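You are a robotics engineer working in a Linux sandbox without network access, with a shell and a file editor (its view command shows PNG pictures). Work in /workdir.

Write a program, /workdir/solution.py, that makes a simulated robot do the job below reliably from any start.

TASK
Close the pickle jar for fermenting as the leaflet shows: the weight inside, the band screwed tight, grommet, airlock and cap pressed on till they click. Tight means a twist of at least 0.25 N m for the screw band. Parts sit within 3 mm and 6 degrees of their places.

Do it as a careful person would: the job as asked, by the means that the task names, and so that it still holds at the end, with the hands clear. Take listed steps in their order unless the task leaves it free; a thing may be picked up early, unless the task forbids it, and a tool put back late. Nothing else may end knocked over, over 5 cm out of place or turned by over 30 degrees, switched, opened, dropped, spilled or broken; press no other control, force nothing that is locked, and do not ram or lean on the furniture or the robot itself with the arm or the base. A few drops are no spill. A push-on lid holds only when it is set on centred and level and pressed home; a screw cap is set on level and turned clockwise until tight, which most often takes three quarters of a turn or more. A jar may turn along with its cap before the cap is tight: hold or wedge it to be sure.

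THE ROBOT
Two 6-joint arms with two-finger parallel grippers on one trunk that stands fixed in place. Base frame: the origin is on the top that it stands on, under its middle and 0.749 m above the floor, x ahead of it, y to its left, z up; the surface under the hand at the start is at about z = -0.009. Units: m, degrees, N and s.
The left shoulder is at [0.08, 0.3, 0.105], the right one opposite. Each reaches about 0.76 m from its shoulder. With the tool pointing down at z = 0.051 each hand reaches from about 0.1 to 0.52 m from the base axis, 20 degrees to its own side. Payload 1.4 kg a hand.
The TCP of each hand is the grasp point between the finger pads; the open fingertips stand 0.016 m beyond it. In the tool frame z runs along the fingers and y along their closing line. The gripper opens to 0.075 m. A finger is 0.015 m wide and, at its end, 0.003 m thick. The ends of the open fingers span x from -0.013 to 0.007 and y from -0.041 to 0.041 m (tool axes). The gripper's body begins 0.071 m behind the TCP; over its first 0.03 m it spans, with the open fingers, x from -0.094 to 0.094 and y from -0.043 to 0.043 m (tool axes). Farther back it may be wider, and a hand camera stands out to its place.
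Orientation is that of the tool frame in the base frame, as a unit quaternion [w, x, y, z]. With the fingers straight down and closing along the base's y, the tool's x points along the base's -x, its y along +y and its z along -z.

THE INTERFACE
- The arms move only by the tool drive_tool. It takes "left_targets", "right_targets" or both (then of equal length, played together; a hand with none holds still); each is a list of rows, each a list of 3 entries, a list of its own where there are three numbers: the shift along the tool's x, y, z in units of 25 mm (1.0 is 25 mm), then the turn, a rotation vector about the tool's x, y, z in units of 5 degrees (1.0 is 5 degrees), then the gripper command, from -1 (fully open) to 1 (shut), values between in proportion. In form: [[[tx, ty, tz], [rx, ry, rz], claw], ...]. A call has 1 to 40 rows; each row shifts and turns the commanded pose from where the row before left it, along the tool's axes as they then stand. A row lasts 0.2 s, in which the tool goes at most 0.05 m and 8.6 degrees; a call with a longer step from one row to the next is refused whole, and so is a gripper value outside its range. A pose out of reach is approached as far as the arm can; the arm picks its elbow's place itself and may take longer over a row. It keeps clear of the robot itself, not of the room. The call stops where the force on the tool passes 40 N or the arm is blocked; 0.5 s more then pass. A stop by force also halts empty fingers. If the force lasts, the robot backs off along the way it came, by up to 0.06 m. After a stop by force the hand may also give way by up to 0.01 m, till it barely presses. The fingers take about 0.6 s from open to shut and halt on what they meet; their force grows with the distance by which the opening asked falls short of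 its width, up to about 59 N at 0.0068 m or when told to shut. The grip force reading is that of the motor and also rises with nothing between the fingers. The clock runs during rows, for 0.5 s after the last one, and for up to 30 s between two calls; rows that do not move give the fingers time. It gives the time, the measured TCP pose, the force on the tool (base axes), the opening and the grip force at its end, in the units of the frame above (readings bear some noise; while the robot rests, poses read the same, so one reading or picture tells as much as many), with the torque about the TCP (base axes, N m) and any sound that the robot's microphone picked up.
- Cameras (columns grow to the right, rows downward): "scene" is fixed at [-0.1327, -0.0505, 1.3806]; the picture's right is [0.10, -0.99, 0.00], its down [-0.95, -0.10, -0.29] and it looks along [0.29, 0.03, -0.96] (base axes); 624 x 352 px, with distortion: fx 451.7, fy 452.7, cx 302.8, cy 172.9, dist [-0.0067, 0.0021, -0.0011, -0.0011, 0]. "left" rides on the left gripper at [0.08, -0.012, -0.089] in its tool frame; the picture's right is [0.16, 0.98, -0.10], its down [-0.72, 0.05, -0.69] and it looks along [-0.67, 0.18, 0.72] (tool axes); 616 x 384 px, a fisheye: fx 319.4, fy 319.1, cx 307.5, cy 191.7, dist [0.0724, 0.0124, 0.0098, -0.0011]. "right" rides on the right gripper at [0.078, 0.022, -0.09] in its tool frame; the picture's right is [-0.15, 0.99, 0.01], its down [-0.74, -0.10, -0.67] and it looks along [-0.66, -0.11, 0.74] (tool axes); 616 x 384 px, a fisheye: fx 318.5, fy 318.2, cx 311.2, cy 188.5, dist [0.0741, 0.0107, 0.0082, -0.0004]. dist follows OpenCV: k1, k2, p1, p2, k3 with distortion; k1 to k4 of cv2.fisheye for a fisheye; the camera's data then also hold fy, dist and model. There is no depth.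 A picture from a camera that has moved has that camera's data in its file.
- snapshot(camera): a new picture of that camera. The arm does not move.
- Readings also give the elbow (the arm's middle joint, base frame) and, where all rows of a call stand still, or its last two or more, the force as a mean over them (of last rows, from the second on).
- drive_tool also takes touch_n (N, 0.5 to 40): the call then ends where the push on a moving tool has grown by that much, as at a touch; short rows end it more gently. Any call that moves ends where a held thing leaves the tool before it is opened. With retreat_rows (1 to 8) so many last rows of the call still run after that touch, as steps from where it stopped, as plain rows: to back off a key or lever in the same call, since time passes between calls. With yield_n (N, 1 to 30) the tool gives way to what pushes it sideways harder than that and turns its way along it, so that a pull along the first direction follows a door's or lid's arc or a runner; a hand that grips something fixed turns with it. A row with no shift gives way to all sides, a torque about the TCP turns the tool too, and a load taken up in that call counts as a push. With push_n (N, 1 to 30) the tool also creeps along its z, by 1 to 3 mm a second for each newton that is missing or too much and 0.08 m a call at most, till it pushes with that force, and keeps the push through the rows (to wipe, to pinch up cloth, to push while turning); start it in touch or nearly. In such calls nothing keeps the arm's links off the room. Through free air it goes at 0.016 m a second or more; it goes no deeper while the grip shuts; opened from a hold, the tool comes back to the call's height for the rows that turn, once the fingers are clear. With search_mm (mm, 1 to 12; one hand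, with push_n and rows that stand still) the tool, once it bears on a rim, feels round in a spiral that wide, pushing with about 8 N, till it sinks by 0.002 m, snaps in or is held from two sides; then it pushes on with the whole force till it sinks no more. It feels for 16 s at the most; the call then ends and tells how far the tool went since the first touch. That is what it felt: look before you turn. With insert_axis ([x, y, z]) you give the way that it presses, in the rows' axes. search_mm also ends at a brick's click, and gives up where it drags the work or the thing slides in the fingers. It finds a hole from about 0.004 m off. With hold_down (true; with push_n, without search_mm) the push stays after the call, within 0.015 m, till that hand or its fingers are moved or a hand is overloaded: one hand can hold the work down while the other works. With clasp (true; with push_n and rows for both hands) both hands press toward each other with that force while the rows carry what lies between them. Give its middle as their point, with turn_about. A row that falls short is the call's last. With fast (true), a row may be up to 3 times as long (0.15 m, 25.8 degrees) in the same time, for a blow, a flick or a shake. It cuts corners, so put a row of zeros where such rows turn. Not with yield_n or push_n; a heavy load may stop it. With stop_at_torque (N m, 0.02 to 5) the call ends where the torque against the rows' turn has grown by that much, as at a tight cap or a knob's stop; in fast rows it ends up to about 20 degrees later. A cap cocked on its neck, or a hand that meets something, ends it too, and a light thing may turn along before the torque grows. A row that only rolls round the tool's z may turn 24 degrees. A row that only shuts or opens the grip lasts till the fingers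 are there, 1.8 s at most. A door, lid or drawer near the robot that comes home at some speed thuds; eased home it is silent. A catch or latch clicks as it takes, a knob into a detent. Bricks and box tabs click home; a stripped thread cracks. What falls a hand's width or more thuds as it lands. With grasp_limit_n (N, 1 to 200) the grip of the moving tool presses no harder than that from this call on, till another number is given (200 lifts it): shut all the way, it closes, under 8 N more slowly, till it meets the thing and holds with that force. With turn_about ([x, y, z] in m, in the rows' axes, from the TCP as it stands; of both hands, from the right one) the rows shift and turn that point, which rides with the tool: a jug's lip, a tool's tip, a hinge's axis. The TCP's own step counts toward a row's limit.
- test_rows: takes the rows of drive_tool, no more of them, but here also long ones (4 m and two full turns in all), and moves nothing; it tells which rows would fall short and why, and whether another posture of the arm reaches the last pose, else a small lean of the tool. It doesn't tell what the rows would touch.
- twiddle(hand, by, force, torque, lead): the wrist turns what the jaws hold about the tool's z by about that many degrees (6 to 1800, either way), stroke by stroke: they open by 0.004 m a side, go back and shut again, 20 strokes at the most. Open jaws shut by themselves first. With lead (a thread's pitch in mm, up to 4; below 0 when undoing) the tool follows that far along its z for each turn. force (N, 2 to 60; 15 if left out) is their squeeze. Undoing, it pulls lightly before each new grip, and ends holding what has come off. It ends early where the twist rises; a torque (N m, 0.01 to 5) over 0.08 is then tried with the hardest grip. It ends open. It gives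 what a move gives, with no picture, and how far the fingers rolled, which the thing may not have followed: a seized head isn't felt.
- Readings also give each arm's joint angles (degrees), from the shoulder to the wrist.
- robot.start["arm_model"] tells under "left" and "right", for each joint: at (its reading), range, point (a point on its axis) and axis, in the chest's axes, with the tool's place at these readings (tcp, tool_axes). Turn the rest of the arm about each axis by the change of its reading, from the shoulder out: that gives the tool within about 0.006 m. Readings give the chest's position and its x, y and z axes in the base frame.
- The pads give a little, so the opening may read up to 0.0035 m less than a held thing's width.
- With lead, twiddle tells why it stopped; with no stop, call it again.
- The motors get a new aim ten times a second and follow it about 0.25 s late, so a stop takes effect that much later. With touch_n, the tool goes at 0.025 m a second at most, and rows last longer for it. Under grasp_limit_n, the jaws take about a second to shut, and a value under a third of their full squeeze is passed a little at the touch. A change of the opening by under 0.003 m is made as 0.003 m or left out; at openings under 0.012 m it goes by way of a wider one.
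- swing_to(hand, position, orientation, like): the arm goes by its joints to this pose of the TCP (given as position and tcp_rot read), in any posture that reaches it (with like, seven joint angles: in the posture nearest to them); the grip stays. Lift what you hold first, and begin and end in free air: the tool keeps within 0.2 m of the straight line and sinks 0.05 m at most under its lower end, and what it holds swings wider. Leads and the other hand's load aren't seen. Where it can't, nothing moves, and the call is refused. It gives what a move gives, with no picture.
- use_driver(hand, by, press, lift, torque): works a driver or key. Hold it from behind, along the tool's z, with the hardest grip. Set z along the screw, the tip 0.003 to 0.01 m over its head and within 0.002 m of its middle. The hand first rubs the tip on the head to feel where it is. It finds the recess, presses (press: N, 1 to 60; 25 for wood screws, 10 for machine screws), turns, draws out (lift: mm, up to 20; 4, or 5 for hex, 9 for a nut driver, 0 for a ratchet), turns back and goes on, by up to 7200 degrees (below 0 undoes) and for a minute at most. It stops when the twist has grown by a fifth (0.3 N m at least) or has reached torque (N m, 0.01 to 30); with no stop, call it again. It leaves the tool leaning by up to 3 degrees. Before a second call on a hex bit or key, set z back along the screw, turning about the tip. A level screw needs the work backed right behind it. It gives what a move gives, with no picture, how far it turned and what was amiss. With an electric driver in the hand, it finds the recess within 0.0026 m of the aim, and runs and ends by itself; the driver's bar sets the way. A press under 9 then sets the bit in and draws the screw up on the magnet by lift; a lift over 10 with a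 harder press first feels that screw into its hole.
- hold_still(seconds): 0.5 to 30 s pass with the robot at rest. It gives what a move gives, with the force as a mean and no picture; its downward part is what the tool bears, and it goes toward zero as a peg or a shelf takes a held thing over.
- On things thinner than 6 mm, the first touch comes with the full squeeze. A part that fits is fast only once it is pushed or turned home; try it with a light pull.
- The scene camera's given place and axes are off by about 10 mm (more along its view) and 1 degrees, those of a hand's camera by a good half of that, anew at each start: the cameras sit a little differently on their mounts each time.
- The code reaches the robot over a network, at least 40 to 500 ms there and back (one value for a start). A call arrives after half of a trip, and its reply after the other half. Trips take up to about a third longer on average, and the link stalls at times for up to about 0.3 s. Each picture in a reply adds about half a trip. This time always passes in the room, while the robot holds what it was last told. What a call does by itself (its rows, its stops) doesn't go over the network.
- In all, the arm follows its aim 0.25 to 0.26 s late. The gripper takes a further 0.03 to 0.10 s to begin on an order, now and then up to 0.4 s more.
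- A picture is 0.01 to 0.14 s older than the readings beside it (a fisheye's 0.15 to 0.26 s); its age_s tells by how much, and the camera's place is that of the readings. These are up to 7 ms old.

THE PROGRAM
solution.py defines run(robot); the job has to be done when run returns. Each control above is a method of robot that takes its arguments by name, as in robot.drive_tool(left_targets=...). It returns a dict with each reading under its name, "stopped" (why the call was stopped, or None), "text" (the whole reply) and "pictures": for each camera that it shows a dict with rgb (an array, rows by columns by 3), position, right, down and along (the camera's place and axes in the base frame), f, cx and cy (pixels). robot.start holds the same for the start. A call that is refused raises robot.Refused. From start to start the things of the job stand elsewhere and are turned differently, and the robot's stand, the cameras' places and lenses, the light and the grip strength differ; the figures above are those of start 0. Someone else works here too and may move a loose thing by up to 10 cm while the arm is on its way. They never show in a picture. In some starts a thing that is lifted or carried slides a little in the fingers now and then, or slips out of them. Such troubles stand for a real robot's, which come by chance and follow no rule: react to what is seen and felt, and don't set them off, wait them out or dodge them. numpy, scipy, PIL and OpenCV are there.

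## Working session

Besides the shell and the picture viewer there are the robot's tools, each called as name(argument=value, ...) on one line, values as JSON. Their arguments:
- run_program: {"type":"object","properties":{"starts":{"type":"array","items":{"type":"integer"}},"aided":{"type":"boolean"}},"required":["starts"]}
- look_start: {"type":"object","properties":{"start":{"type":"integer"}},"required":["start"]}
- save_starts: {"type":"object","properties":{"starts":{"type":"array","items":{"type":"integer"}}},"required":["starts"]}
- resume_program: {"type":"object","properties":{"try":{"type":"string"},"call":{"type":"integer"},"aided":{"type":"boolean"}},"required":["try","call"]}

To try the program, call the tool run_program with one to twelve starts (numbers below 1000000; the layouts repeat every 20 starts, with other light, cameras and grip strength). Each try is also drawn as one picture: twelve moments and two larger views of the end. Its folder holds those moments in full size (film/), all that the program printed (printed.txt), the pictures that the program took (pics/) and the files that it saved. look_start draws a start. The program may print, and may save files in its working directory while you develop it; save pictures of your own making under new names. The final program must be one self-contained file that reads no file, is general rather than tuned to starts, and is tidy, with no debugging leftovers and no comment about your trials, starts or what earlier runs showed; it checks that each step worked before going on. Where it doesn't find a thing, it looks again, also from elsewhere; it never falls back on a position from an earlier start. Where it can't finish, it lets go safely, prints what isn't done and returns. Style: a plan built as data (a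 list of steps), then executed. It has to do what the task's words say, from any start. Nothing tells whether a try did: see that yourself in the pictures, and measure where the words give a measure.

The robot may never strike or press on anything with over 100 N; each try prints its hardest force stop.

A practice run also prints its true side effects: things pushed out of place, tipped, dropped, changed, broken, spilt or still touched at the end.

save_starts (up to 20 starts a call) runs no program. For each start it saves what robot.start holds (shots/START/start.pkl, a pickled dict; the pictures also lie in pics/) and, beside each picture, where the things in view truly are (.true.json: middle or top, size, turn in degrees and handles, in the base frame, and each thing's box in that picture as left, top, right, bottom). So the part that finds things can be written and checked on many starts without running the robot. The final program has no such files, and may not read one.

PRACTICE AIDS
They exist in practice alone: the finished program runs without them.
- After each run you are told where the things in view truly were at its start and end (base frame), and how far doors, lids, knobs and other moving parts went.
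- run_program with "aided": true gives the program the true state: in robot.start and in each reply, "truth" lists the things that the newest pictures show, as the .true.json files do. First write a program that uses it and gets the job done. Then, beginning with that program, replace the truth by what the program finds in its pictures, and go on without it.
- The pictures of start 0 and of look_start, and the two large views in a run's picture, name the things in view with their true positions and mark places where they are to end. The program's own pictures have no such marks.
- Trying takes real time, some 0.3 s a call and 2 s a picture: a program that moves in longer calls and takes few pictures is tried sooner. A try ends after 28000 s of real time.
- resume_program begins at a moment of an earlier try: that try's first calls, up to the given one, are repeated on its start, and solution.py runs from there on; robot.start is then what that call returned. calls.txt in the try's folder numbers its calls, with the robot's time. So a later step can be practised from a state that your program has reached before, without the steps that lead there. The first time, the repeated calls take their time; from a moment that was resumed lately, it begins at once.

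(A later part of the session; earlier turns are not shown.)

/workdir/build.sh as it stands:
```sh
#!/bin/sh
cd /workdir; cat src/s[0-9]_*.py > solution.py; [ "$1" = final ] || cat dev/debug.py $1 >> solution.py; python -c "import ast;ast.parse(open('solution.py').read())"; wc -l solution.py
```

```bash
cd /workdir && ./build.sh && wc -l src/* solution.py && cat src/s1* src/s2*
```

```text
1903 solution.py
   167 src/s1_geom.py
   360 src/s2_vision.py
   191 src/s3_calib.py
   233 src/s4_world.py
   207 src/s5_arm.py
   145 src/s6_cell.py
   200 src/s7_hands.py
   291 src/s8_job.py
  1903 solution.py
  3697 total
"""Closes a pickle jar for fermenting with a two-armed robot.

The program surveys the table, calibrates both arms against what their cameras see, and then
works through PLAN. Lengths are metres and angles radians, unless a name or comment says otherwise.
"""
from contextlib import suppress
from copy import copy
from dataclasses import dataclass
from itertools import product

import cv2
import numpy as np
from scipy.optimize import least_squares
from scipy.spatial.distance import cdist
from scipy.spatial.transform import Rotation

MM, DEG = 1e-3, np.pi / 180
AHEAD, LEFT, UP = np.eye(3)
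FLAT = AHEAD + LEFT
FULL_OPENING = 0.075


# ---------------------------------------------------------------- geometry

def norm(v):
    return np.linalg.norm(v, axis=-1)


def dot(a, b):
    return (a * b).sum(-1)


def unit(v):
    return v / (norm(v)[..., None] + 1e-12)


def along(amount, direction):
    return np.asarray(amount)[..., None] * direction


def turn(vector):
    """Rotation matrices for rotation vectors."""
    vector = np.asarray(vector, float)
    return Rotation.from_rotvec(vector.reshape(-1, 3)).as_matrix().reshape(vector.shape + (3,))


def about(axis, angle):
    return turn(along(angle, axis))


def turn_vector(matrix):
    return Rotation.from_matrix(matrix).as_rotvec()


def apply(matrix, v):
    return (matrix @ np.asarray(v)[..., None])[..., 0]


def angle_between(a, b):
    return np.arctan2(norm(np.cross(a, b)), dot(a, b))


def swing(a, b):
    """The shortest rotation that takes direction a to direction b."""
    return about(unit(np.cross(a, b)), angle_between(a, b))


def frame(axis):
    """A rotation whose z is the given axis."""
    x = unit(np.cross(LEFT if abs(axis[1]) < 0.9 else AHEAD, axis))
    return np.array([x, np.cross(axis, x), axis]).T


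def squared_up(matrix):
    u, _, vt = np.linalg.svd(matrix)
    return u @ vt


def heading(angle):
    return along(np.cos(angle), AHEAD) + along(np.sin(angle), LEFT)


def bearing(v):
    return np.arctan2(v[..., 1], v[..., 0])


def grid(*axes):
    """All combinations of the given values, one in each row."""
    return np.stack(np.meshgrid(*axes, indexing='ij'), -1).reshape(-1, len(axes)).astype(float)


def spread(limit, step):
    count = int(limit / step + 0.5)
    return np.arange(-count, count + 1) * step


def inclined(slopes, step):
    """Directions that are so many degrees off the vertical, toward headings that are step degrees apart."""
    return np.vstack([np.cos(slope * DEG) * UP + np.sin(slope * DEG) * heading(np.arange(0, 360, step) * DEG)
                      if slope % 180 else np.cos(slope * DEG) * UP for slope in slopes])


def box_distance(points, half):
    """Signed distance to a box around the origin."""
    beyond = abs(points) - half
    return norm(np.maximum(beyond, 0)) + np.minimum(beyond.max(-1), 0)


def hand_axes(yaw, pitch, lean=0.0, roll=0.0):
    """Tool axes for fingers that point down, pitched toward the heading yaw and leant sideways."""
    return (about(UP, yaw) @ about(-LEFT, pitch) @ about(AHEAD, lean)
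            @ np.diag([-1.0, 1.0, -1.0]) @ about(UP, roll))


class Linkage:
    """Closed-form kinematics of an arm: base yaw, three pitch joints, wrist lean and roll."""

    def __init__(self, model, chest):
        used = [0, 1, 3, 4, 5, 6]
        points, axes = np.array(model['point'])[used] + chest, np.array(model['axis'])[used]
        tcp, tool = np.array(model['tcp']) + chest, squared_up(np.array(model['tool_axes']).T)
        wrist = points[5] + axes[5] * dot(points[4] - points[5], axes[5])
        self.base = points[0] * FLAT
        plane = np.array([unit((wrist - self.base) * FLAT), UP]).T
        chain = (np.vstack([points[1:4], wrist]) - self.base) @ plane
        self.shoulder, self.lengths = chain[0], norm(np.diff(chain, axis=0))
        self.wrist = (wrist - tcp) @ tool
        q = self.joints(tcp, tool)
        inward = -heading(q[0] + np.pi / 2)
        own_axes = np.array([UP, inward, inward, inward, np.cross(inward, tool[:, 2]), tool[:, 2]])
        travel = np.radians(np.array(model['range']) - np.array(model['at'])[:, None])[used]
        self.limits = np.sort(q[:, None] + np.sign(dot(own_axes, axes))[:, None] * travel) + [DEG, -DEG]

    def joints(self, position, axes):
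        """Joint angles for tool poses; a pose out of reach gives an elbow beyond its limit."""
        upper, fore, link = self.lengths
        wrist = position + axes @ self.wrist - self.base
        yaw = bearing(wrist)
        local = about(UP, -yaw) @ axes
        pitch = np.arctan2(local[..., 0, 2], -local[..., 2, 2])
        out = norm(wrist * FLAT) - link * np.sin(pitch) - self.shoulder[0]
        up = wrist[..., 2] + link * np.cos(pitch) - self.shoulder[1]
        stretch = (out ** 2 + up ** 2 - upper ** 2 - fore ** 2) / (2 * upper * fore)
        elbow = np.where(stretch < 0.97, -np.arccos(np.clip(stretch, -1, 1)), np.pi)
        shoulder = np.arctan2(up, out) - np.arctan2(fore * np.sin(elbow), upper + fore * np.cos(elbow))
        return np.stack([yaw, shoulder, elbow, pitch - shoulder - elbow,
                         np.arcsin(np.clip(local[..., 1, 2], -1, 1)),
                         np.arctan2(local[..., 1, 0], local[..., 1, 1])], -1)

    def skeleton(self, q):
        """Places of shoulder, elbow, wrist pitch joint and wrist centre."""
        out = heading(q[..., 0])
        slopes = np.cumsum(q[..., 1:4], -1) - [0, 0, np.pi / 2]
        points = [self.base + self.shoulder[0] * out + self.shoulder[1] * UP]
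        for i, length in enumerate(self.lengths):
            points.append(points[-1] + length * (along(np.cos(slopes[..., i]), out)
                                                 + along(np.sin(slopes[..., i]), UP)))
        return points

    def pose(self, q):
        axes = hand_axes(q[..., 0], q[..., 1:4].sum(-1), q[..., 4], q[..., 5])
        return self.skeleton(q)[-1] - axes @ self.wrist, axes

    def slack(self, q):
        """How far the nearest joint is from its limit."""
        return np.minimum(q - self.limits[:, 0], self.limits[:, 1] - q).min(-1)


# ---------------------------------------------------------------- pictures

def blurred(image, sigma):
    return cv2.GaussianBlur(np.asarray(image, np.float32), (0, 0), sigma)


def sample(image, pixels, mode=cv2.INTER_LINEAR):
    """Values of an image at fractional pixels, zero outside it."""
    flat = np.asarray(pixels, np.float32).reshape(-1, 2)
    padded = np.vstack([flat, np.zeros((256 - len(flat) % 256, 2), np.float32)]).reshape(-1, 256, 2)
    values = cv2.remap(image, padded, None, mode).reshape((-1,) + image.shape[2:])
    return values[:len(flat)].reshape(np.shape(pixels)[:-1] + image.shape[2:])


def grain_of(image):
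    """Edge direction as a doubled angle, near unit length on edges of any contrast."""
    smooth = blurred(image, 0.55)
    gx = cv2.Sobel(smooth, cv2.CV_32F, 1, 0, scale=1 / 8)
    gy = cv2.Sobel(smooth, cv2.CV_32F, 0, 1, scale=1 / 8)
    energy = dot(gx, gx) + dot(gy, gy)
    level = cv2.dilate(energy, np.ones((3, 3))) + 4 * np.median(energy) + 2
    return np.dstack([dot(gx, gx) - dot(gy, gy), 2 * dot(gx, gy)]) / level[..., None]


class View:
    """A picture with its lens and the best known pose of its camera."""

    def __init__(self, picture, source=None):
        self.image = blurred(picture['rgb'], 0.6)
        self.given = Pose(np.array(picture['position'], float),
                          squared_up(np.array([picture['right'], picture['down'], picture['along']]).T))
        self.source, self.arms = source, []
        self.place()
        self.focus = np.array([picture['f'], picture.get('fy', picture['f'])])
        self.centre = np.array([picture['cx'], picture['cy']])
        self.bend = np.array(picture.get('dist', np.zeros(5)), float)
        self.fisheye = picture.get('model') == 'fisheye'
        self.clear = np.zeros(self.image.shape[:2], np.float32)
        self.clear[3:-3, 3:-3] = 1
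        red, green, blue = levels = np.moveaxis(np.log(blurred(self.image, 0.6) + 8), -1, 0)
        self.tones = np.dstack([red - green, blue - green, levels.max(0)])
        self.warmth = blurred(red - blue, 1.0)
        self.grain = grain_of(self.image)
        self.soft_grain = blurred(self.grain, 1.5)

    def place(self):
        camera = self.source.camera(self.given) if self.source else self.given
        self.eye, self.axes = camera.place, camera.axes

    def project(self, points):
        x, y, z = np.moveaxis((points - self.eye) @ self.axes, -1, 0)
        k = self.bend
        if self.fisheye:
            radius = np.hypot(x, y) + 1e-12
            angle = np.arctan2(radius, z)
            s = np.minimum(angle ** 2, 2.5)
            scale = angle * (1 + s * (k[0] + s * (k[1] + s * (k[2] + s * k[3])))) / radius
            return np.stack([x * scale, y * scale], -1) * self.focus + self.centre
        x, y = np.clip([x, y] / np.maximum(z, MM), -2, 2)
        s = x * x + y * y
        scale = 1 + s * (k[0] + s * (k[1] + s * k[4])) + 2 * k[2] * y + 2 * k[3] * x
        return np.stack([x * scale + k[3] * s, y * scale + k[2] * s], -1) * self.focus + self.centre

    def pixel_size(self, point):
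        return norm(point - self.eye) / self.focus[0]

    def sees(self, points):
        return sample(self.clear, self.project(points))

    def without(self, *bodies):
        """This view with what convex bodies take up of it masked; each body is given by its corners."""
        view = copy(self)
        view.clear = self.clear.copy()
        share = np.linspace(0, 1, 7)[:, None, None, None]
        for corners in bodies:
            points = (corners[:, None] * share + corners * (1 - share)).reshape(-1, 3)
            points = points[unit(points - self.eye) @ self.axes[:, 2] > 0.2]
            if len(points):
                hull = cv2.convexHull(self.project(points).round().astype(np.int32))
                cv2.fillConvexPoly(view.clear, hull, 0)
                cv2.polylines(view.clear, [hull], True, 0, 4)
        return view

    def likeness(self, pixels, colour):
        """How well the picture at these pixels lies within a range of colours, from 0 to 1."""
        tones = sample(self.tones, pixels) - self.source.cast
        low, high = np.array(colour).T
        return np.clip(0.5 + np.minimum(tones - low, high - tones) / [0.05, 0.08, 0.15], 0, 1).prod(-1)

    def trace(self, points, tangents):
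        """Pixels and picture normals of edge points."""
        pixels = self.project(points)
        return pixels, unit(self.project(points + 1e-4 * tangents) - pixels)[..., ::-1] * [-1, 1]

    def agreement(self, pixels, normals, soft=False):
        """How well the picture's edges agree with the given ones, from -1 to 1 for each point."""
        x, y = np.moveaxis(normals, -1, 0)
        grain = sample(self.soft_grain if soft else self.grain, pixels)
        return (grain[..., 0] * (x * x - y * y) + grain[..., 1] * 2 * x * y) * sample(self.clear, pixels)

    def nearest_edges(self, pixels, normals, reach):
        """Offsets along the normals to the likeliest edges within reach pixels, and their weights."""
        steps = np.arange(-reach - 1.5, reach + 1.6, 0.5)
        lines = pixels[:, None] + steps[:, None] * normals[:, None]
        sideways = along([-1.5, 0, 1.5], np.ones(2))[:, None, None] * normals[:, None, ::-1] * [-1, 1]
        profile = sample(self.image, lines + sideways, cv2.INTER_CUBIC).mean(0)
        slope, steps = norm(profile[:, 2:] - profile[:, :-2]), steps[2:-2]
        middle = slope[:, 1:-1]
        peaks = (middle >= slope[:, :-2]) & (middle > slope[:, 2:]) & (sample(self.clear, lines[:, 2:-2]) > 0.9)
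        merit = peaks * middle / (middle + 10) * np.exp(-(steps / reach) ** 2)
        rows, best = np.arange(len(pixels)), merit.argmax(1)
        before, top, after = (slope[rows, best + i] for i in range(3))
        offsets = steps[best] + 0.25 * np.clip((before - after) / np.minimum(before - 2 * top + after, -1e-6), -1, 1)
        return offsets, (merit[rows, best] > 0) * top ** 2 / (top ** 2 + 25)


# ---------------------------------------------------------------- fitting shapes to pictures

@dataclass
class Pose:
    """Where a body is, how sure that is, and how well the pictures bear it out."""
    place: np.ndarray
    axes: np.ndarray
    support: float = 0.0
    doubt: np.ndarray = None

    @property
    def axis(self):
        return self.axes[..., 2]

    def at(self, height):
        return self.place + along(height, self.axis)

    def to_world(self, points):
        return self.place + points @ self.axes.T

    def to_own(self, points):
        return (points - self.place) @ self.axes

    def carrying(self, other):
        return Pose(self.to_world(other.place), self.axes @ other.axes, other.support)

    def seen_from(self, other):
        return Pose(other.to_own(self.place), other.axes.T @ self.axes, self.support)

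    def shifted(self, shift):
        return Pose(self.place + shift, self.axes, self.support)

    def turned(self, rotation, centre):
        return Pose(centre + apply(rotation, self.place - centre), rotation @ self.axes, self.support)

    def __getitem__(self, index):
        """One or several out of an array of poses."""
        return Pose(self.place[index], self.axes[index])


def upright(place):
    return Pose(place, np.eye(3))


class Wire:
    """A rigid set of straight edges."""

    def __init__(self, segments, gap):
        points, tangents = [], []
        for a, b in np.asarray(segments):
            share = np.linspace(0, 1, int(norm(b - a) / gap) + 2)[1:-1, None]
            points.append(a + share * (b - a))
            tangents.append(unit(b - a) + 0 * share)
        self.points, self.tangents = np.vstack(points), np.vstack(tangents)

    def edges(self, view, pose):
        return pose.to_world(self.points), self.tangents @ pose.axes.T


class Turned:
    """A body of revolution. Its sections, rims and walls are made of (radius, height) pairs."""

    def __init__(self, sections, rims, walls):
        self.sections, self.rims, self.walls = sections, rims, walls
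        corners = np.vstack([*sections, rims, *walls])
        self.radius, self.height = corners.max(0)
        self.middle = (corners[:, 1].min() + self.height) / 2
        self.solid = np.zeros((2000, 450), np.uint8)
        for section in sections:
            cv2.fillPoly(self.solid, [np.round(section * 1e4 + [0, 10]).astype(np.int32)], 1)
        self.solid = cv2.erode(self.solid, np.ones((5, 5), np.uint8))
        outer = corners[cv2.convexHull(np.vstack([corners, corners * [-1, 1]]).astype(np.float32),
                                       returnPoints=False).ravel() % len(corners)]
        self.hull = np.vstack([radius * heading(np.arange(16) * np.pi / 8) + height * UP
                               for radius, height in np.unique(outer, axis=0)])
        inner = np.argwhere(self.solid)
        heights, radii = (inner[np.linspace(0, len(inner) - 1, 60).astype(int)] - [10, 0]).T * 1e-4
        self.core = along(radii, heading(np.arange(60) * 2.4)) + along(heights, UP)

    @classmethod
    def from_millimetres(cls, section, rims, walls):
        return cls([np.array(section) * MM], np.array(rims) * MM, np.reshape(walls, (-1, 2, 2)) * MM)

    @classmethod
    def stacked(cls, layers):
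        """One body from (shape, height of its foot) pairs."""
        return cls([section + [0, foot] for shape, foot in layers for section in shape.sections],
                   np.vstack([shape.rims + [0, foot] for shape, foot in layers]),
                   np.vstack([shape.walls + [0, foot] for shape, foot in layers]))

    def distance(self, points):
        """Signed distance to the cylinders that enclose the body's pieces."""
        across = np.stack([norm(points[..., :2]), points[..., 2]], -1)
        bounds = [(piece[:, 1].min(), *piece.max(0)) for piece in [*self.sections, *self.walls]]
        return np.min([box_distance(across - [0, (low + high) / 2], [radius, (high - low) / 2])
                       for low, radius, high in bounds], 0)

    def hidden(self, points, eye):
        way = points[:, None] + unit(eye - points)[:, None] * np.arange(0.5, 70, 0.8)[:, None] * MM
        rows = np.clip(way[..., 2] * 1e4 + 10.5, 0, 1999).astype(int)
        columns = np.minimum(np.hypot(way[..., 0], way[..., 1]) * 1e4 + 0.5, 449).astype(int)
        return self.solid[rows, columns].any(1)

    def edges(self, view, pose):
        """Points and tangents, a few pixels apart, on the rims and outlines that the view can see."""
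        eye = pose.to_own(view.eye)
        step = 3 * view.pixel_size(pose.at(self.height))
        points, tangents = [], []
        for radius, height in self.rims:
            angles = np.linspace(0, 2 * np.pi, int(np.clip(2 * np.pi * radius / step, 8, 150)), endpoint=False)
            points.append(radius * heading(angles) + height * UP)
            tangents.append(heading(angles + np.pi / 2))
        for (r0, z0), (r1, z1) in self.walls:
            grazing = (r0 + (r1 - r0) * (eye[2] - z0) / (z1 - z0)) / (norm(eye * FLAT) + 1e-9)
            count = max(1, int(np.hypot(r1 - r0, z1 - z0) / step))
            share = (np.arange(count) + 0.5)[:, None] / count
            for side in (1, -1) if abs(grazing) < 1 else ():
                out = heading(bearing(eye) + side * np.arccos(grazing))
                run = (r1 - r0) * out + (z1 - z0) * UP
                points.append(r0 * out + z0 * UP + share * run)
                tangents.append(unit(run) + 0 * share)
        points, tangents = np.vstack(points), np.vstack(tangents)
        shown = ~self.hidden(points, eye)
        return pose.to_world(points[shown]), tangents[shown] @ pose.axes.T


def support(views, shape, pose):
    """The share of a shape's unhidden edges that the pictures show, less what one direction alone adds."""
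    found, shown, directions = [], [], []
    for view in views:
        pixels, normals = view.trace(*shape.edges(view, pose))
        found.append(view.agreement(pixels, normals))
        shown.append(sample(view.clear, pixels))
        directions.append(np.exp(2j * bearing(normals)))
    total = 1 + sum(max(mask.sum(), 0.3 * len(mask)) for mask in shown)
    share = sum(map(np.sum, found)) / total
    return share - sum(abs((f - share * s) @ d) for f, s, d in zip(found, shown, directions)) / total


def fit(views, shape, guess, shift=0.01, tilt=4 * DEG, reaches=(4, 3, 2, 2, 2), pivot=0.0):
    """Pulls a shape onto the edges in the pictures.

    It may stray from the guess by about shift and tilt (one number, or one for each of its own
    axes), turning about the point at height pivot on its axis.
    """
    own = np.kron(np.eye(2), guess.axes)
    prior = own @ np.diag(np.r_[np.ones(3) * shift, np.ones(3) * tilt] ** -2.0) @ own.T
    pose = guess
    for reach in reaches:
        centre = pose.at(pivot)
        stiffness = prior.copy()
        pull = prior @ np.r_[guess.at(pivot) - centre, turn_vector(guess.axes @ pose.axes.T)]
        for view in views:
            points, tangents = shape.edges(view, pose)
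            pixels, normals = view.trace(points, tangents)
            offsets, weights = view.nearest_edges(pixels, normals, reach)
            weights = weights / (1 + (offsets / (0.3 * reach)) ** 2)
            slide = dot(view.project(points + 1e-5 * np.eye(3)[:, None]) - pixels, normals).T / 1e-5
            rates = np.hstack([slide, np.cross(points - centre, slide)])
            stiffness += rates.T @ (rates * weights[:, None])
            pull += rates.T @ (weights * offsets)
        step = np.linalg.solve(stiffness, pull)
        axes = turn(step[3:]) @ pose.axes
        pose = Pose(centre + step[:3] - pivot * axes[:, 2], axes)
    return Pose(pose.place, pose.axes, support(views, shape, pose), np.linalg.inv(stiffness))


def best_shifts(views, shape, pose, shifts, count=3):
    """The few distinct shifts of a pose at which its edges agree best with the pictures."""
    scores, total, marks = np.zeros(len(shifts)), 1, []
    for view in views:
        points, tangents = (values[::2] for values in shape.edges(view, pose))
        normals = view.trace(points, tangents)[1]
        scores += view.agreement(view.project(points + shifts[:, None]), normals, soft=True).sum(1)
        total += len(points)
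        marks.append(view.project(points.mean(0) + shifts))
    marks, found = np.hstack(marks), []
    while len(found) < count and scores.max() > -np.inf:
        best = scores.argmax()
        found.append(Pose(pose.place + shifts[best], pose.axes, scores[best] / total))
        scores[norm(marks - marks[best]) < 4] = -np.inf
    return found


def best_of(poses):
    return max(poses, key=lambda pose: pose.support)


def scatter(direction, lengthwise, across=0.0):
    """The covariance of an error that has one size along a direction and another across it."""
    return across ** 2 * np.eye(3) + (lengthwise ** 2 - across ** 2) * np.outer(direction, direction)


def depth_doubt(view, shape, point):
    """The covariance of a place that is judged by how large a shape looks in one view."""
    return scatter(unit(point - view.eye), 0.25 * MM * norm(point - view.eye) / shape.radius) + scatter(UP, MM, 0.1 * MM)


def sight(view, shape, guesses, reach, tilt, pivot):
    """The best fit of a shape in one view, within reach of the guesses, of which the first is the likeliest."""
    centre = guesses[0].at(pivot)
    steps = spread(reach, 1.5 * view.pixel_size(centre))
    shifts = grid(steps, steps, [0]) @ frame(unit(centre - view.eye)).T
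    starts = [start for guess in guesses for start in best_shifts([view], shape, guess, shifts, 2)]
    first, *others = (fit([view], shape, start, 3 * MM, tilt, (3, 2, 2, 2), pivot)
                      for start in guesses[:1] + sorted(starts, key=lambda pose: -pose.support)[:3])
    seen = max([first] + others, key=lambda pose: pose.support * (1 if pose is first else 0.9)
               - min(0.06, angle_between(pose.axis, guesses[0].axis)))
    seen.doubt[:3, :3] += depth_doubt(view, shape, centre)
    return seen


def blend(estimates):
    """The likeliest vector, given (vector, covariance) pairs."""
    weights = [np.linalg.inv(covariance) for _, covariance in estimates]
    return np.linalg.solve(sum(weights), sum(weight @ vector for weight, (vector, _) in zip(weights, estimates)))


# A finger in the tool's axes, in millimetres, with y counted outward from its pad.
FINGER_OUTLINE = np.array([(-49.0, 2.17, -32.0), (-7.36, -0.09, 15.26), (5.84, 0.59, 17.3),
                           (5.4, 3.17, 14.9), (5.62, 7.64, -11.28), (5.73, 22.98, -48.3)]) * MM
FINGER_SECTIONS = np.array([[(x, y, z) for x in (front, back) for y in (0, thick)] for z, front, back, thick in (
    (16, -7.5, 6, 3), (-11, -31, 7, 7.7), (-49, -64, 9, 24), (-66, -70, 13, 28))]) * MM


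def on_finger(points, side, opening):
    return points * [1, side, 1] + side * opening / 2 * LEFT


def camera_mount(view, tool, opening):
    """Where a hand's camera truly sits in the tool's axes, from the outline of the fingers in a view."""
    outlines = [on_finger(FINGER_OUTLINE, side, opening)[::-side] for side in (1, -1)]
    fingers = Wire([pair for line in outlines for pair in zip(line, line[1:])], 3 * MM)
    points, tangents = fingers.edges(view, tool)
    normals = view.trace(points, tangents)[1]
    shade = np.log(blurred(view.image.max(2), 1.2) + 10)
    shifts = grid(spread(13, 0.8), spread(13, 0.8), spread(20, 2.5)) @ view.axes.T * MM
    pixels = view.project(points + shifts[:, None])
    contrast = np.tanh(3 * (sample(shade, pixels + 2.5 * normals) - sample(shade, pixels - 2.5 * normals)))
    scores = (contrast + view.agreement(pixels, normals, soft=True)).mean(1)
    seen = fit([view], fingers, Pose(tool.place + shifts[scores.argmax()], tool.axes), 4 * MM, 0.6 * DEG)
    return Pose(view.eye, view.axes, seen.support).seen_from(seen)
```

```bash
cd /workdir && cat src/s3* src/s4*
```

```text
# ---------------------------------------------------------------- calibration

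BOARD_SIZE = np.array([0.480, 0.280, 0.015])
WORK_AREA = np.array([[-0.16, -0.56], [0.72, 0.56]])
CUBE = grid([-1, 1], [-1, 1], [-1, 1])
PALM = grid([-0.090, 0.020], [-0.094, 0.094], [-0.100, -0.066])


class Chart:
    """A regular grid over the table top; its maps are indexed by x, then y."""

    def __init__(self, cell, area=WORK_AREA):
        self.cell = cell
        xs, ys = (np.arange(low, high, cell) for low, high in area.T)
        self.points = grid(xs, ys, [0]).reshape(len(xs), len(ys), 3).astype(np.float32)

    def offsets(self, reach):
        steps = spread(reach, self.cell)
        return grid(steps, steps, [0]).reshape(len(steps), len(steps), 3)

    def peaks(self, scores, count, apart):
        scores, points = scores.ravel().copy(), self.points.reshape(-1, 3)
        for _ in range(count):
            best = scores.argmax()
            yield points[best].astype(float), float(scores[best])
            scores[norm(points - points[best]) < apart] = -np.inf


def filtered(values, kernel):
    return cv2.filter2D(values.astype(np.float32), -1, kernel.astype(np.float32), borderType=cv2.BORDER_CONSTANT)


class FixedCamera:
    """The scene camera, with the errors of its given place and axes."""
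    SPREAD = np.repeat([12 * MM, DEG], 3)

    def __init__(self):
        self.errors, self.cast = np.zeros(6), np.zeros(3)

    def camera(self, given):
        return Pose(given.place + self.errors[:3], turn(self.errors[3:]) @ given.axes)


class ArmModel:
    """Links an arm's readings to its true pose.

    The errors are six joint offsets, a tilt and a shift of the base, and a turn of the hand's camera.
    """
    SPREAD = np.r_[np.radians([0.4, 1.0, 0.5, 2.5, 1.8, 1.8, 0.3, 1.3]), 9 * MM, 3 * MM, 3 * MM, [0.4 * DEG] * 3]

    def __init__(self, linkage, tool, view, opening):
        self.linkage = linkage
        self.tool_from_camera = tool.seen_from(view.given)
        self.mount = camera_mount(view, tool, opening)
        self.errors, self.cast = np.zeros(len(self.SPREAD)), np.zeros(3)

    @property
    def stand(self):
        tilt = turn(np.r_[self.errors[6:8], 0])
        return Pose(self.linkage.base - tilt @ self.linkage.base + self.errors[8:11], tilt)

    def pose(self, joints):
        """The true tool pose for joint angles as they are read."""
        return self.stand.carrying(Pose(*self.linkage.pose(joints + self.errors[:6])))

    def joints(self, pose):
        """The joint angles that are read at a true tool pose."""
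        local = pose.seen_from(self.stand)
        return self.linkage.joints(local.place, local.axes) - self.errors[:6]

    def true(self, reading):
        return self.pose(self.linkage.joints(reading.place, reading.axes))

    def reading(self, pose):
        return Pose(*self.linkage.pose(self.joints(pose)))

    def camera_on(self, tool):
        return tool.carrying(Pose(np.zeros(3), turn(self.errors[11:]))).carrying(self.mount)

    def camera(self, given):
        return self.camera_on(self.true(given.carrying(self.tool_from_camera)))

    def skeleton(self, joints):
        return self.stand.to_world(np.stack(self.linkage.skeleton(joints + self.errors[:6]), -2))

    def bodies(self, joints, opening):
        """The corners of convex pieces that cover the arm."""
        tool, chain = self.pose(joints), np.vstack([self.linkage.base, self.skeleton(joints)])
        links = [np.vstack([a + 0.04 * CUBE, b + 0.04 * CUBE]) for a, b in zip(chain, chain[1:])]
        stalk = np.vstack([chain[-1] + 0.01 * CUBE, tool.to_world(self.mount.place + 0.02 * CUBE)])
        return links + [stalk] + hand_bodies(tool, opening)

    def view(self, picture, opening):
        """A hand camera's picture, placed, with the hand itself masked."""
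        view = View(picture, self)
        return view.without(*hand_bodies(self.true(view.given.carrying(self.tool_from_camera)), opening))


def hand_bodies(tool, opening):
    """The corners of the convex pieces that a gripper is made of."""
    pieces = [on_finger(np.vstack(pair), side, opening)
              for side in (1, -1) for pair in zip(FINGER_SECTIONS, FINGER_SECTIONS[1:])]
    return [tool.to_world(corners) for corners in [PALM] + pieces]


def spot_board(views):
    """A rough pose of the board: the rectangle of its size that is warmer in colour than what is round it."""
    chart, warmth, found = Chart(5 * MM), 0, []
    for view in views:
        seen, shown = sample(view.warmth, view.project(chart.points)), view.sees(chart.points)
        warmth += shown * np.clip(seen - blurred(seen * shown, 8) / (blurred(shown, 8) + 1e-6), -0.1, 0.1)
    for axes in about(UP, np.arange(-180, 0, 2) * DEG):
        inside = -box_distance((chart.offsets(0.32) @ axes)[..., :2], BOARD_SIZE[:2] / 2)
        kernel = np.sign(inside) * (abs(inside) < 0.035)
        scores = filtered(warmth, kernel / np.where(kernel > 0, (kernel > 0).sum(), (kernel < 0).sum()))
        found += [Pose(place, axes, score) for place, score in chart.peaks(scores, 1, 0)]
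    return best_of(found)


def board_outline(view, board):
    """The four sides of the board's silhouette, in the board's axes."""
    eye, half = board.to_own(view.eye), BOARD_SIZE / 2
    sides = []
    for out in heading(np.arange(4) * np.pi / 2):
        run = np.cross(UP, out)
        middle = out * half - (BOARD_SIZE[2] - 2 * MM) * (dot(eye - out * half, out) > 0) * UP
        sides.append([middle - run * (half - 0.015), middle + run * (half - 0.015)])
    return np.array(sides)


def board_sightings(view, board, reach):
    """Where a view shows the board's outline: points of the board, their pixels, normals and weights."""
    outline = Wire(board_outline(view, board), 8 * MM)
    pixels, normals = view.trace(*outline.edges(view, board))
    if reach > 4:
        steps = np.arange(-reach, reach + 1.0)
        lines = pixels[:, None] + steps[:, None] * normals[:, None]
        inner, outer = lines - 3 * normals[:, None], lines + 3 * normals[:, None]
        drop = np.tanh(6 * (sample(view.warmth, inner) - sample(view.warmth, outer)))
        merit = drop * sample(view.clear, inner) * sample(view.clear, outer) * np.exp(-0.3 * (steps / reach) ** 2)
        offsets, weights = steps[merit.argmax(1)], merit.max(1) > 0.4
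    else:
        offsets, weights = view.nearest_edges(pixels, normals, reach)
    return outline.points, pixels + along(offsets, normals), normals * weights[:, None]


def calibrate(views, board):
    """Adjusts the errors of arms and cameras till all views agree on the level board, and returns its pose."""
    sources = list(dict.fromkeys(view.source for view in views))
    cuts = np.cumsum([len(source.SPREAD) for source in sources])

    def adopt(state):
        *errors, shift = np.split(state, cuts)
        for source, values in zip(sources, errors):
            source.errors = values * source.SPREAD
        for view in views:
            view.place()
        return Pose(board.place + shift[:3] * [0.05, 0.05, 0.02], about(UP, shift[3] * 4 * DEG) @ board.axes)

    def misfit(state, sightings, tolerance):
        pose = adopt(state)
        misses = np.concatenate([dot(view.project(pose.to_world(points)) - pixels, normals)
                                 for view, (points, pixels, normals) in zip(views, sightings)]) / tolerance
        return np.r_[state, 0.5 * np.sign(misses) * np.sqrt(np.log1p(misses ** 2))]

    state = np.zeros(cuts[-1] + 4)
    for reach in (60, 40, 20, 10, 5, 3, 2):
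        pose = adopt(state)
        sightings = [board_sightings(view, pose, reach) for view in views]
        state = least_squares(misfit, state, args=(sightings, 0.4 * reach), method='lm', ftol=1e-3).x
    return adopt(state)


def anchor(view, board):
    """Takes up the play that calibration leaves, by nudging one view's camera on to the board's outline."""
    camera = Pose(view.eye, view.axes)
    outline = Wire(camera.to_own(board.to_world(board_outline(view, board))), 8 * MM)
    camera = camera.carrying(camera.seen_from(fit([view], outline, camera, MM, 0.3 * DEG, (6, 4, 3, 2))))
    view.eye, view.axes = camera.place, camera.axes


def balance_colours(views, board):
    """Takes the tone midway between board and table as each camera's neutral."""
    spots = grid(spread(0.30, 0.01), spread(0.19, 0.01), [0])
    beyond = box_distance(spots[:, :2], BOARD_SIZE[:2] / 2)
    patches = [board.to_world(spots[beyond < -0.01]), board.to_world(spots[beyond > 0.015] - BOARD_SIZE * UP)]
    for source in {view.source for view in views}:
        tones = [np.vstack([sample(view.tones, view.project(patch[view.sees(patch) > 0.9]))
                            for view in views if view.source is source]) for patch in patches]
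        source.cast = np.mean([np.median(tone, 0) for tone in tones if len(tone)], 0)

# ---------------------------------------------------------------- the things of the job

# In the tool's axes: the middle of the fingers' ends, and their lowest corner when the hand is pitched.
PINCH, FINGERTIP = np.array([(0, 0, 11), (6, 0, 17)]) * MM
PINCH_HEIGHT = 7.5 * MM


@dataclass(frozen=True)
class Grip:
    """How a part is held. tip is the fingertips' height over its foot, offset their distance from its axis."""
    tip: float
    width: float
    opening: float
    force: float
    offset: float = 0.0

    @property
    def height(self):
        return self.tip + PINCH_HEIGHT

    @property
    def play(self):
        """How far the part is likely to tilt across and about the fingers' closing line, and about its axis."""
        return np.array([3 if self.offset else 0.4, 0.7, 0.1]) * DEG


@dataclass(eq=False)
class Part:
    """A part: colour is its range of redness, blueness and lightness; it can lie at the inclinations rests."""
    name: str
    shape: Turned
    colour: list
    rests: tuple
    grip: Grip
    seat: float = 0.0
    proof: float = 0.3


JAR = Part('jar', Turned.from_millimetres(
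    [(0, 0), (39, 0), (39, 80), (22, 98), (0, 98)], [(22.5, 98), (42.2, 80), (42, 0)],
    [(27.2, 106, 27.2, 124), (42, 8, 42.3, 80), (39, 80, 22.5, 98), (42.2, 80, 26, 104), (39.1, 8, 39.1, 80)]),
    [(-0.15, 0.12), (-0.9, -0.24), (-0.9, 0.4)], (0,), Grip(0.106, 0.054, 0.075, 200), proof=0.13)
WEIGHT = Part('glass weight', Turned.from_millimetres(
    [(0, 0), (21.3, 0), (21.3, 10), (7, 10), (7, 23), (0, 23)], [(21.3, 10), (21.1, 0.4), (6.9, 23.2), (7, 10.5)],
    [(21.4, 0, 21.4, 10), (7, 10, 7, 23)]),
    [(-0.32, -0.09), (-0.2, 0.06), (-0.6, 0.4)], (0, 138), Grip(0.013, 0.014, 0.034, 30), seat=0.098, proof=0.14)
RING = Part('sealing ring', Turned.from_millimetres(
    [(20.1, 0), (23, 0), (23, 5), (27.1, 5), (27.1, 8), (20.1, 8)],
    [(27.1, 8), (20.1, 8), (27.1, 5), (20.1, 0), (23, 0)], [(27.1, 5, 27.1, 8)]),
    [(0.25, 1.3), (-0.9, 0.4), (-0.7, 0.7)], (0,), Grip(0.0035, 0.007, 0.024, 20, 0.0236), seat=0.119)
LID = Part('vented lid', Turned.from_millimetres(
    [(6.9, 6), (16.5, 6), (16.5, 0), (19.2, 0), (19.2, 6), (27.1, 6), (27.1, 9), (6.9, 9)],
    [(27.1, 9), (6.9, 9), (27.1, 6), (6.9, 6), (19.2, 0)], [(27.1, 6, 27.1, 9)]),
    [(-0.18, 0.08), (-0.04, 0.28), (0.0, 1.2)], (0,), Grip(0.005, 0.054, 0.074, 25), seat=0.121)
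BAND = Part('screw band', Turned.from_millimetres(
    [(28, 0), (30.7, 0), (30.4, 20), (22.1, 20), (22.1, 17.5), (28, 17.5)],
    [(30.3, 20), (22.1, 20), (22.1, 17.5), (30.7, 0), (28, 0)], [(30.8, 0, 30.8, 20)]),
    [(0.05, 0.45), (-1.5, -0.3), (-0.9, 0.7)], (0, 90, 180), Grip(0.007, 0.061, 0.075, 200), seat=0.112)
GROMMET = Part('grommet', Turned.from_millimetres(
    [(4.5, 0), (6.1, 0), (6.1, 6), (10.6, 6), (10.6, 14), (4.5, 14)],
    [(10.6, 14), (10.6, 6.3), (6.1, 0), (4.5, 14), (4.5, 0)], [(10.6, 6, 10.6, 14), (6.1, 0, 6.1, 6)]),
    [(-0.2, 0.2), (-0.25, 0.3), (-3.0, -0.6)], (0, 52, 90, 180), Grip(0.0085, 0.022, 0.042, 12), seat=0.124, proof=0.22)
AIRLOCK = Part('airlock', Turned.from_millimetres(
    [(0, 13.5), (15, 13.5), (15, 58), (0, 58)], [(16, 59), (13, 58.6), (16, 13.3), (4.2, 0)],
    [(16, 13, 16, 59), (4.2, 0, 4.2, 13)]),
    [(-0.11, 0.05), (-0.06, 0.2), (-0.55, 0.3)], (0, 90, 180), Grip(0.028, 0.032, 0.054, 40), seat=0.125, proof=0.14)
FLOAT = Part('airlock float', Turned.from_millimetres(
    [(0, 28), (8.5, 28), (8.5, 0), (10.4, 0), (10.4, 30), (0, 30)], [(10.4, 30), (10.3, 0), (8.5, 0)],
    [(10.3, 0, 10.4, 30)]),
    [(-1.5, -0.18), (0.26, 1.2), (-0.8, 0.6)], (0, 90, 180), Grip(0.022, 0.021, 0.042, 15), seat=0.149, proof=0.2)
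CAP = Part('airlock cap', Turned.from_millimetres(
    [(0, 8), (16.5, 8), (16.5, 0), (19.3, 0), (19.3, 12), (0, 12)], [(19.3, 12), (19.1, 0), (16.5, 0)],
    [(19.2, 0, 19.3, 12)]),
    [(0.22, 2.5), (-0.8, 1.2), (-0.8, 0.7)], (0, 90, 180), Grip(0.004, 0.039, 0.060, 30), seat=0.175)
PARTS = [JAR, BAND, LID, RING, CAP, FLOAT, WEIGHT, GROMMET, AIRLOCK]

SOCKET, SOCKET_SIZE = np.array([0.12, 0.05, 0.0]), np.array([0.016, 0.016, 0.017])
LEAFLET_FACE = np.array([(-0.21, 0, 0.004), (0.21, 0, 0.004), (0.21, 0.149, 0.267), (-0.21, 0.149, 0.267)])
LEAFLET_BOX, LEAFLET_NORMAL = np.array([0.21, 0.097, 0.267]), np.array([0, -0.866, 0.5])
# The robot's fixed pieces as boxes (middle, half size): the arms' foot plates, the mast's foot and its pole.
FIXTURES = np.array([[(0.06, 0.3, 0), (0.045, 0.115, 0.025)], [(0.06, -0.3, 0), (0.045, 0.115, 0.025)],
                     [(0, 0, 0), (0.056, 0.033, 0.045)], [(0, 0, 0), (0.033, 0.056, 0.045)],
                     [(0, 0, 0), (0.042, 0.038, 0.1)], [(-0.013, 0, 0.12), (0.026, 0.018, 0.02)],
                     [(-0.031, 0, 0.17), (0.03, 0.018, 0.03)], [(-0.097, 0, 0.35), (0.074, 0.018, 0.15)]])


def spot_leaflet(views, board):
    """The pose of the leaflet, which stands on the table behind the board."""
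    face = Wire(list(zip(LEAFLET_FACE, np.roll(LEAFLET_FACE, 1, 0))), 0.02)
    places = board.to_world(grid(spread(0.45, 0.008), np.arange(0.12, 0.35, 0.008), [0])) * FLAT
    views = [copy(view) for view in views]
    for view in views:
        width = 0.006 / view.pixel_size(view.eye * FLAT)
        view.soft_grain = blurred(view.grain, width) - blurred(view.grain, 3 * width)
    found = [pose for axes in about(UP, spread(14, 2) * DEG) @ board.axes
             for pose in best_shifts(views, face, Pose((board.place - BOARD_SIZE) * UP, axes), places, 2)]
    return best_of(fit(views, face, pose, [0.02, 0.02, MM], [1e-3, 1e-3, 3 * DEG], (8, 5, 3, 2))
                   for pose in sorted(found, key=lambda pose: -pose.support)[:8])


class World:
    """What is known of the table: board, leaflet, where the parts are and which of them are on the jar."""

    def __init__(self, views):
        self.board = calibrate(views, spot_board(views))
        for view in views:
            anchor(view, self.board)
        balance_colours(views, self.board)
        self.table = self.board.place[2] - BOARD_SIZE[2]
        self.leaflet = spot_leaflet(views, self.board)
        self.poses, self.fitted = {}, []

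    def note(self, part, pose, strictness=1.0):
        """Keeps a pose of a part if the pictures bear it out, and tells whether they do."""
        if pose.support > strictness * part.proof:
            self.poses[part] = pose
        return self.poses.get(part) is pose

    def beyond_board(self, points):
        return box_distance(self.board.to_own(points)[..., :2], BOARD_SIZE[:2] / 2)

    def ground(self, points):
        return self.table + BOARD_SIZE[2] * (self.beyond_board(points) < 0)

    def shape(self, part):
        """The shape of a part; the jar's includes what has been fitted to it."""
        if part is JAR and self.fitted:
            return Turned.stacked([(each.shape, each.seat) for each in [JAR] + self.fitted])
        return part.shape

    def seat_shape(self):
        """What shows best where the next part has to go: the parts that close the jar, or else the jar."""
        if len(self.fitted) > 1:
            return Turned.stacked([(part.shape, part.seat) for part in self.fitted[1:]])
        return Turned(self.shape(JAR).sections, JAR.shape.rims, JAR.shape.walls)

    def on_jar(self, point):
        if JAR not in self.poses:
            return False
        offset = point - self.poses[JAR].place
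        return norm(offset * FLAT) < 0.035 and offset[2] > 0.08

    def room(self, points, radii, ignore=(), low=False):
        """The least gap between sets of spheres and the things on the table. If low, they may skim the ground."""
        on_board, on_leaflet = self.board.to_own(points), self.leaflet.to_own(points)
        over_board, over_table = on_board[..., 2] - radii, points[..., 2] - self.table - radii
        if low:
            over_board, over_table = 3 * (over_board + 2 * MM), 3 * (over_table + 2 * MM)
        ground = np.minimum(over_table, np.maximum(over_board, self.beyond_board(points) - radii - 2 * MM))
        leaflet = np.maximum(box_distance(on_leaflet - LEAFLET_BOX * LEFT, LEAFLET_BOX), on_leaflet @ LEAFLET_NORMAL)
        gaps = [leaflet - 8 * MM, box_distance(on_board - SOCKET, SOCKET_SIZE)]
        gaps += [box_distance(points - middle, half) for middle, half in FIXTURES]
        gaps += [self.shape(part).distance(pose.to_own(points)) for part, pose in self.poses.items()
                 if part not in ignore]
        return np.minimum(np.min(gaps, 0) - radii, ground).min(-1)

    def resting(self, shape, spot, axis):
        """The pose of a shape that is lowered on to the ground with its middle over a spot."""
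        pose = Pose(spot - shape.middle * axis, frame(axis))
        hull = pose.to_world(shape.hull)
        hull = np.vstack([hull, (hull + np.roll(hull, 4, 0)) / 2, (hull + np.roll(hull, 6, 0)) / 2])
        return Pose(pose.place + (self.ground(hull) - hull[:, 2]).max() * UP, pose.axes)

    def ways_to_rest(self, part, spot):
        """Poses in which a part could lie with its middle near a spot, the upright one first."""
        if part is AIRLOCK and norm(self.board.to_own(spot)[:2] - SOCKET[:2]) < 0.015:
            return [upright(self.board.to_world(SOCKET) + 4 * MM * UP)]
        if part is not JAR and self.on_jar(spot):
            return [Pose(spot - part.shape.middle * axis, frame(axis)) for axis in inclined((0, 8, 17, 30), 30)]
        axes = inclined(part.rests, 15)
        if abs(self.beyond_board(spot)) < part.shape.radius + 5 * MM:
            out = unit(self.beyond_board(spot + MM * np.eye(3)) - self.beyond_board(spot))
            tipped = about(np.cross(UP, out), np.arange(8, 60, 8) * DEG)
            axes = np.vstack([axes] + [tipped @ axis for axis in axes if abs(axis[2]) > 0.99])
        return [self.resting(part.shape, spot, axis) for axis in axes]

    def likely_spots(self, views, part):
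        """Places where the views show a patch of a part's colour and size, or its top rim."""
        chart, shape = Chart(2 * MM), part.shape
        offsets = chart.offsets(shape.radius + 0.014)
        reach, (rim_radius, rim_height) = norm(offsets), shape.rims[0]
        inside = (reach < shape.radius) & (reach > shape.sections[0][:, 0].min() - 3 * MM)
        outside = (reach > shape.radius + 4 * MM) & (reach < shape.radius + 0.014)
        rim = abs(reach - rim_radius) < 2 * MM
        points = chart.points + along(blurred(self.ground(chart.points), 3) + rim_height, UP)
        colour = grain = weight = 0
        for view in views:
            pixels = view.project(points)
            shown = sample(view.clear, pixels) * np.minimum(1, MM / view.pixel_size(points))
            colour += shown * view.likeness(pixels, part.colour)
            grain += along(shown, grain_of(sample(view.image, pixels)))
            weight += shown
        colour, grain = colour / (weight + 0.3), along(1 / (weight + 0.3), grain)
        patch = filtered(colour, inside / inside.sum())
        circle = sum(filtered(grain[..., i], rim * wave(2 * bearing(offsets))) for i, wave in enumerate((np.cos, np.sin)))
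        spots = [self.board.to_world(SOCKET) * FLAT] if part is AIRLOCK else []
        for scores in (circle * patch, patch - filtered(colour, outside / outside.sum()), circle):
            spots += [spot for spot, _ in chart.peaks(scores, 2, 2 * shape.radius)
                      if all(norm(spot - other) > 6 * MM for other in spots)]
        return spots

    def match(self, views, part, guesses, reach, benefit=0.0):
        """The best fit of a part near any of the guesses, of which the first is the likeliest.

        Its support counts both edges and colour; benefit is the share of it that a wrong colour leaves.
        """
        shape, middle = self.shape(part), guesses[0].at(part.shape.middle)
        views = [view for view in views if view.sees(guesses[0].to_world(shape.core)).mean() > 0.4]
        views = sorted(views, key=lambda view: view.pixel_size(middle))[:5]
        if not views:
            return Pose(guesses[0].place, guesses[0].axes)
        steps = spread(reach, max(reach / 9, 2 * views[0].pixel_size(middle)))
        shifts = grid(steps, steps, [-3 * MM, 0, 3 * MM])
        first, *others = (best_shifts(views, shape, guess, shifts, 1)[0] for guess in guesses)
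        found = [fit(views, shape, start, [2 * MM, 2 * MM, MM], 3 * DEG, (3, 2, 2), shape.middle)
                 for start in [first] + sorted(others, key=lambda pose: -pose.support)[:4]]
        for pose in found:
            core = [view.project(pose.to_world(part.shape.core)) for view in views]
            shown = np.array([sample(view.clear, pixels) for view, pixels in zip(views, core)])
            alike = np.array([view.likeness(pixels, part.colour) for view, pixels in zip(views, core)])
            pose.support *= min(1, benefit + 1.5 * (shown * alike).sum() / (shown.sum() + 1))
            pose.support *= 1 if pose is found[0] else 0.8 + 0.12 * pose.axis[2]
        return best_of(found)

    def search(self, views, part):
        """The best match of a part anywhere on the table that other things do not hide."""
        others = [pose.to_world(self.shape(other).hull) for other, pose in self.poses.items() if other is not part]
        views = [view.without(*others) for view in views]
        fixed = [self.leaflet.to_world(LEAFLET_FACE)] + [middle + half * CUBE for middle, half in FIXTURES]
        open_views = [view.without(*fixed, *view.arms) for view in views]
        return best_of(self.match(views, part, self.ways_to_rest(part, spot), 0.012)
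                       for spot in self.likely_spots(open_views, part))
```

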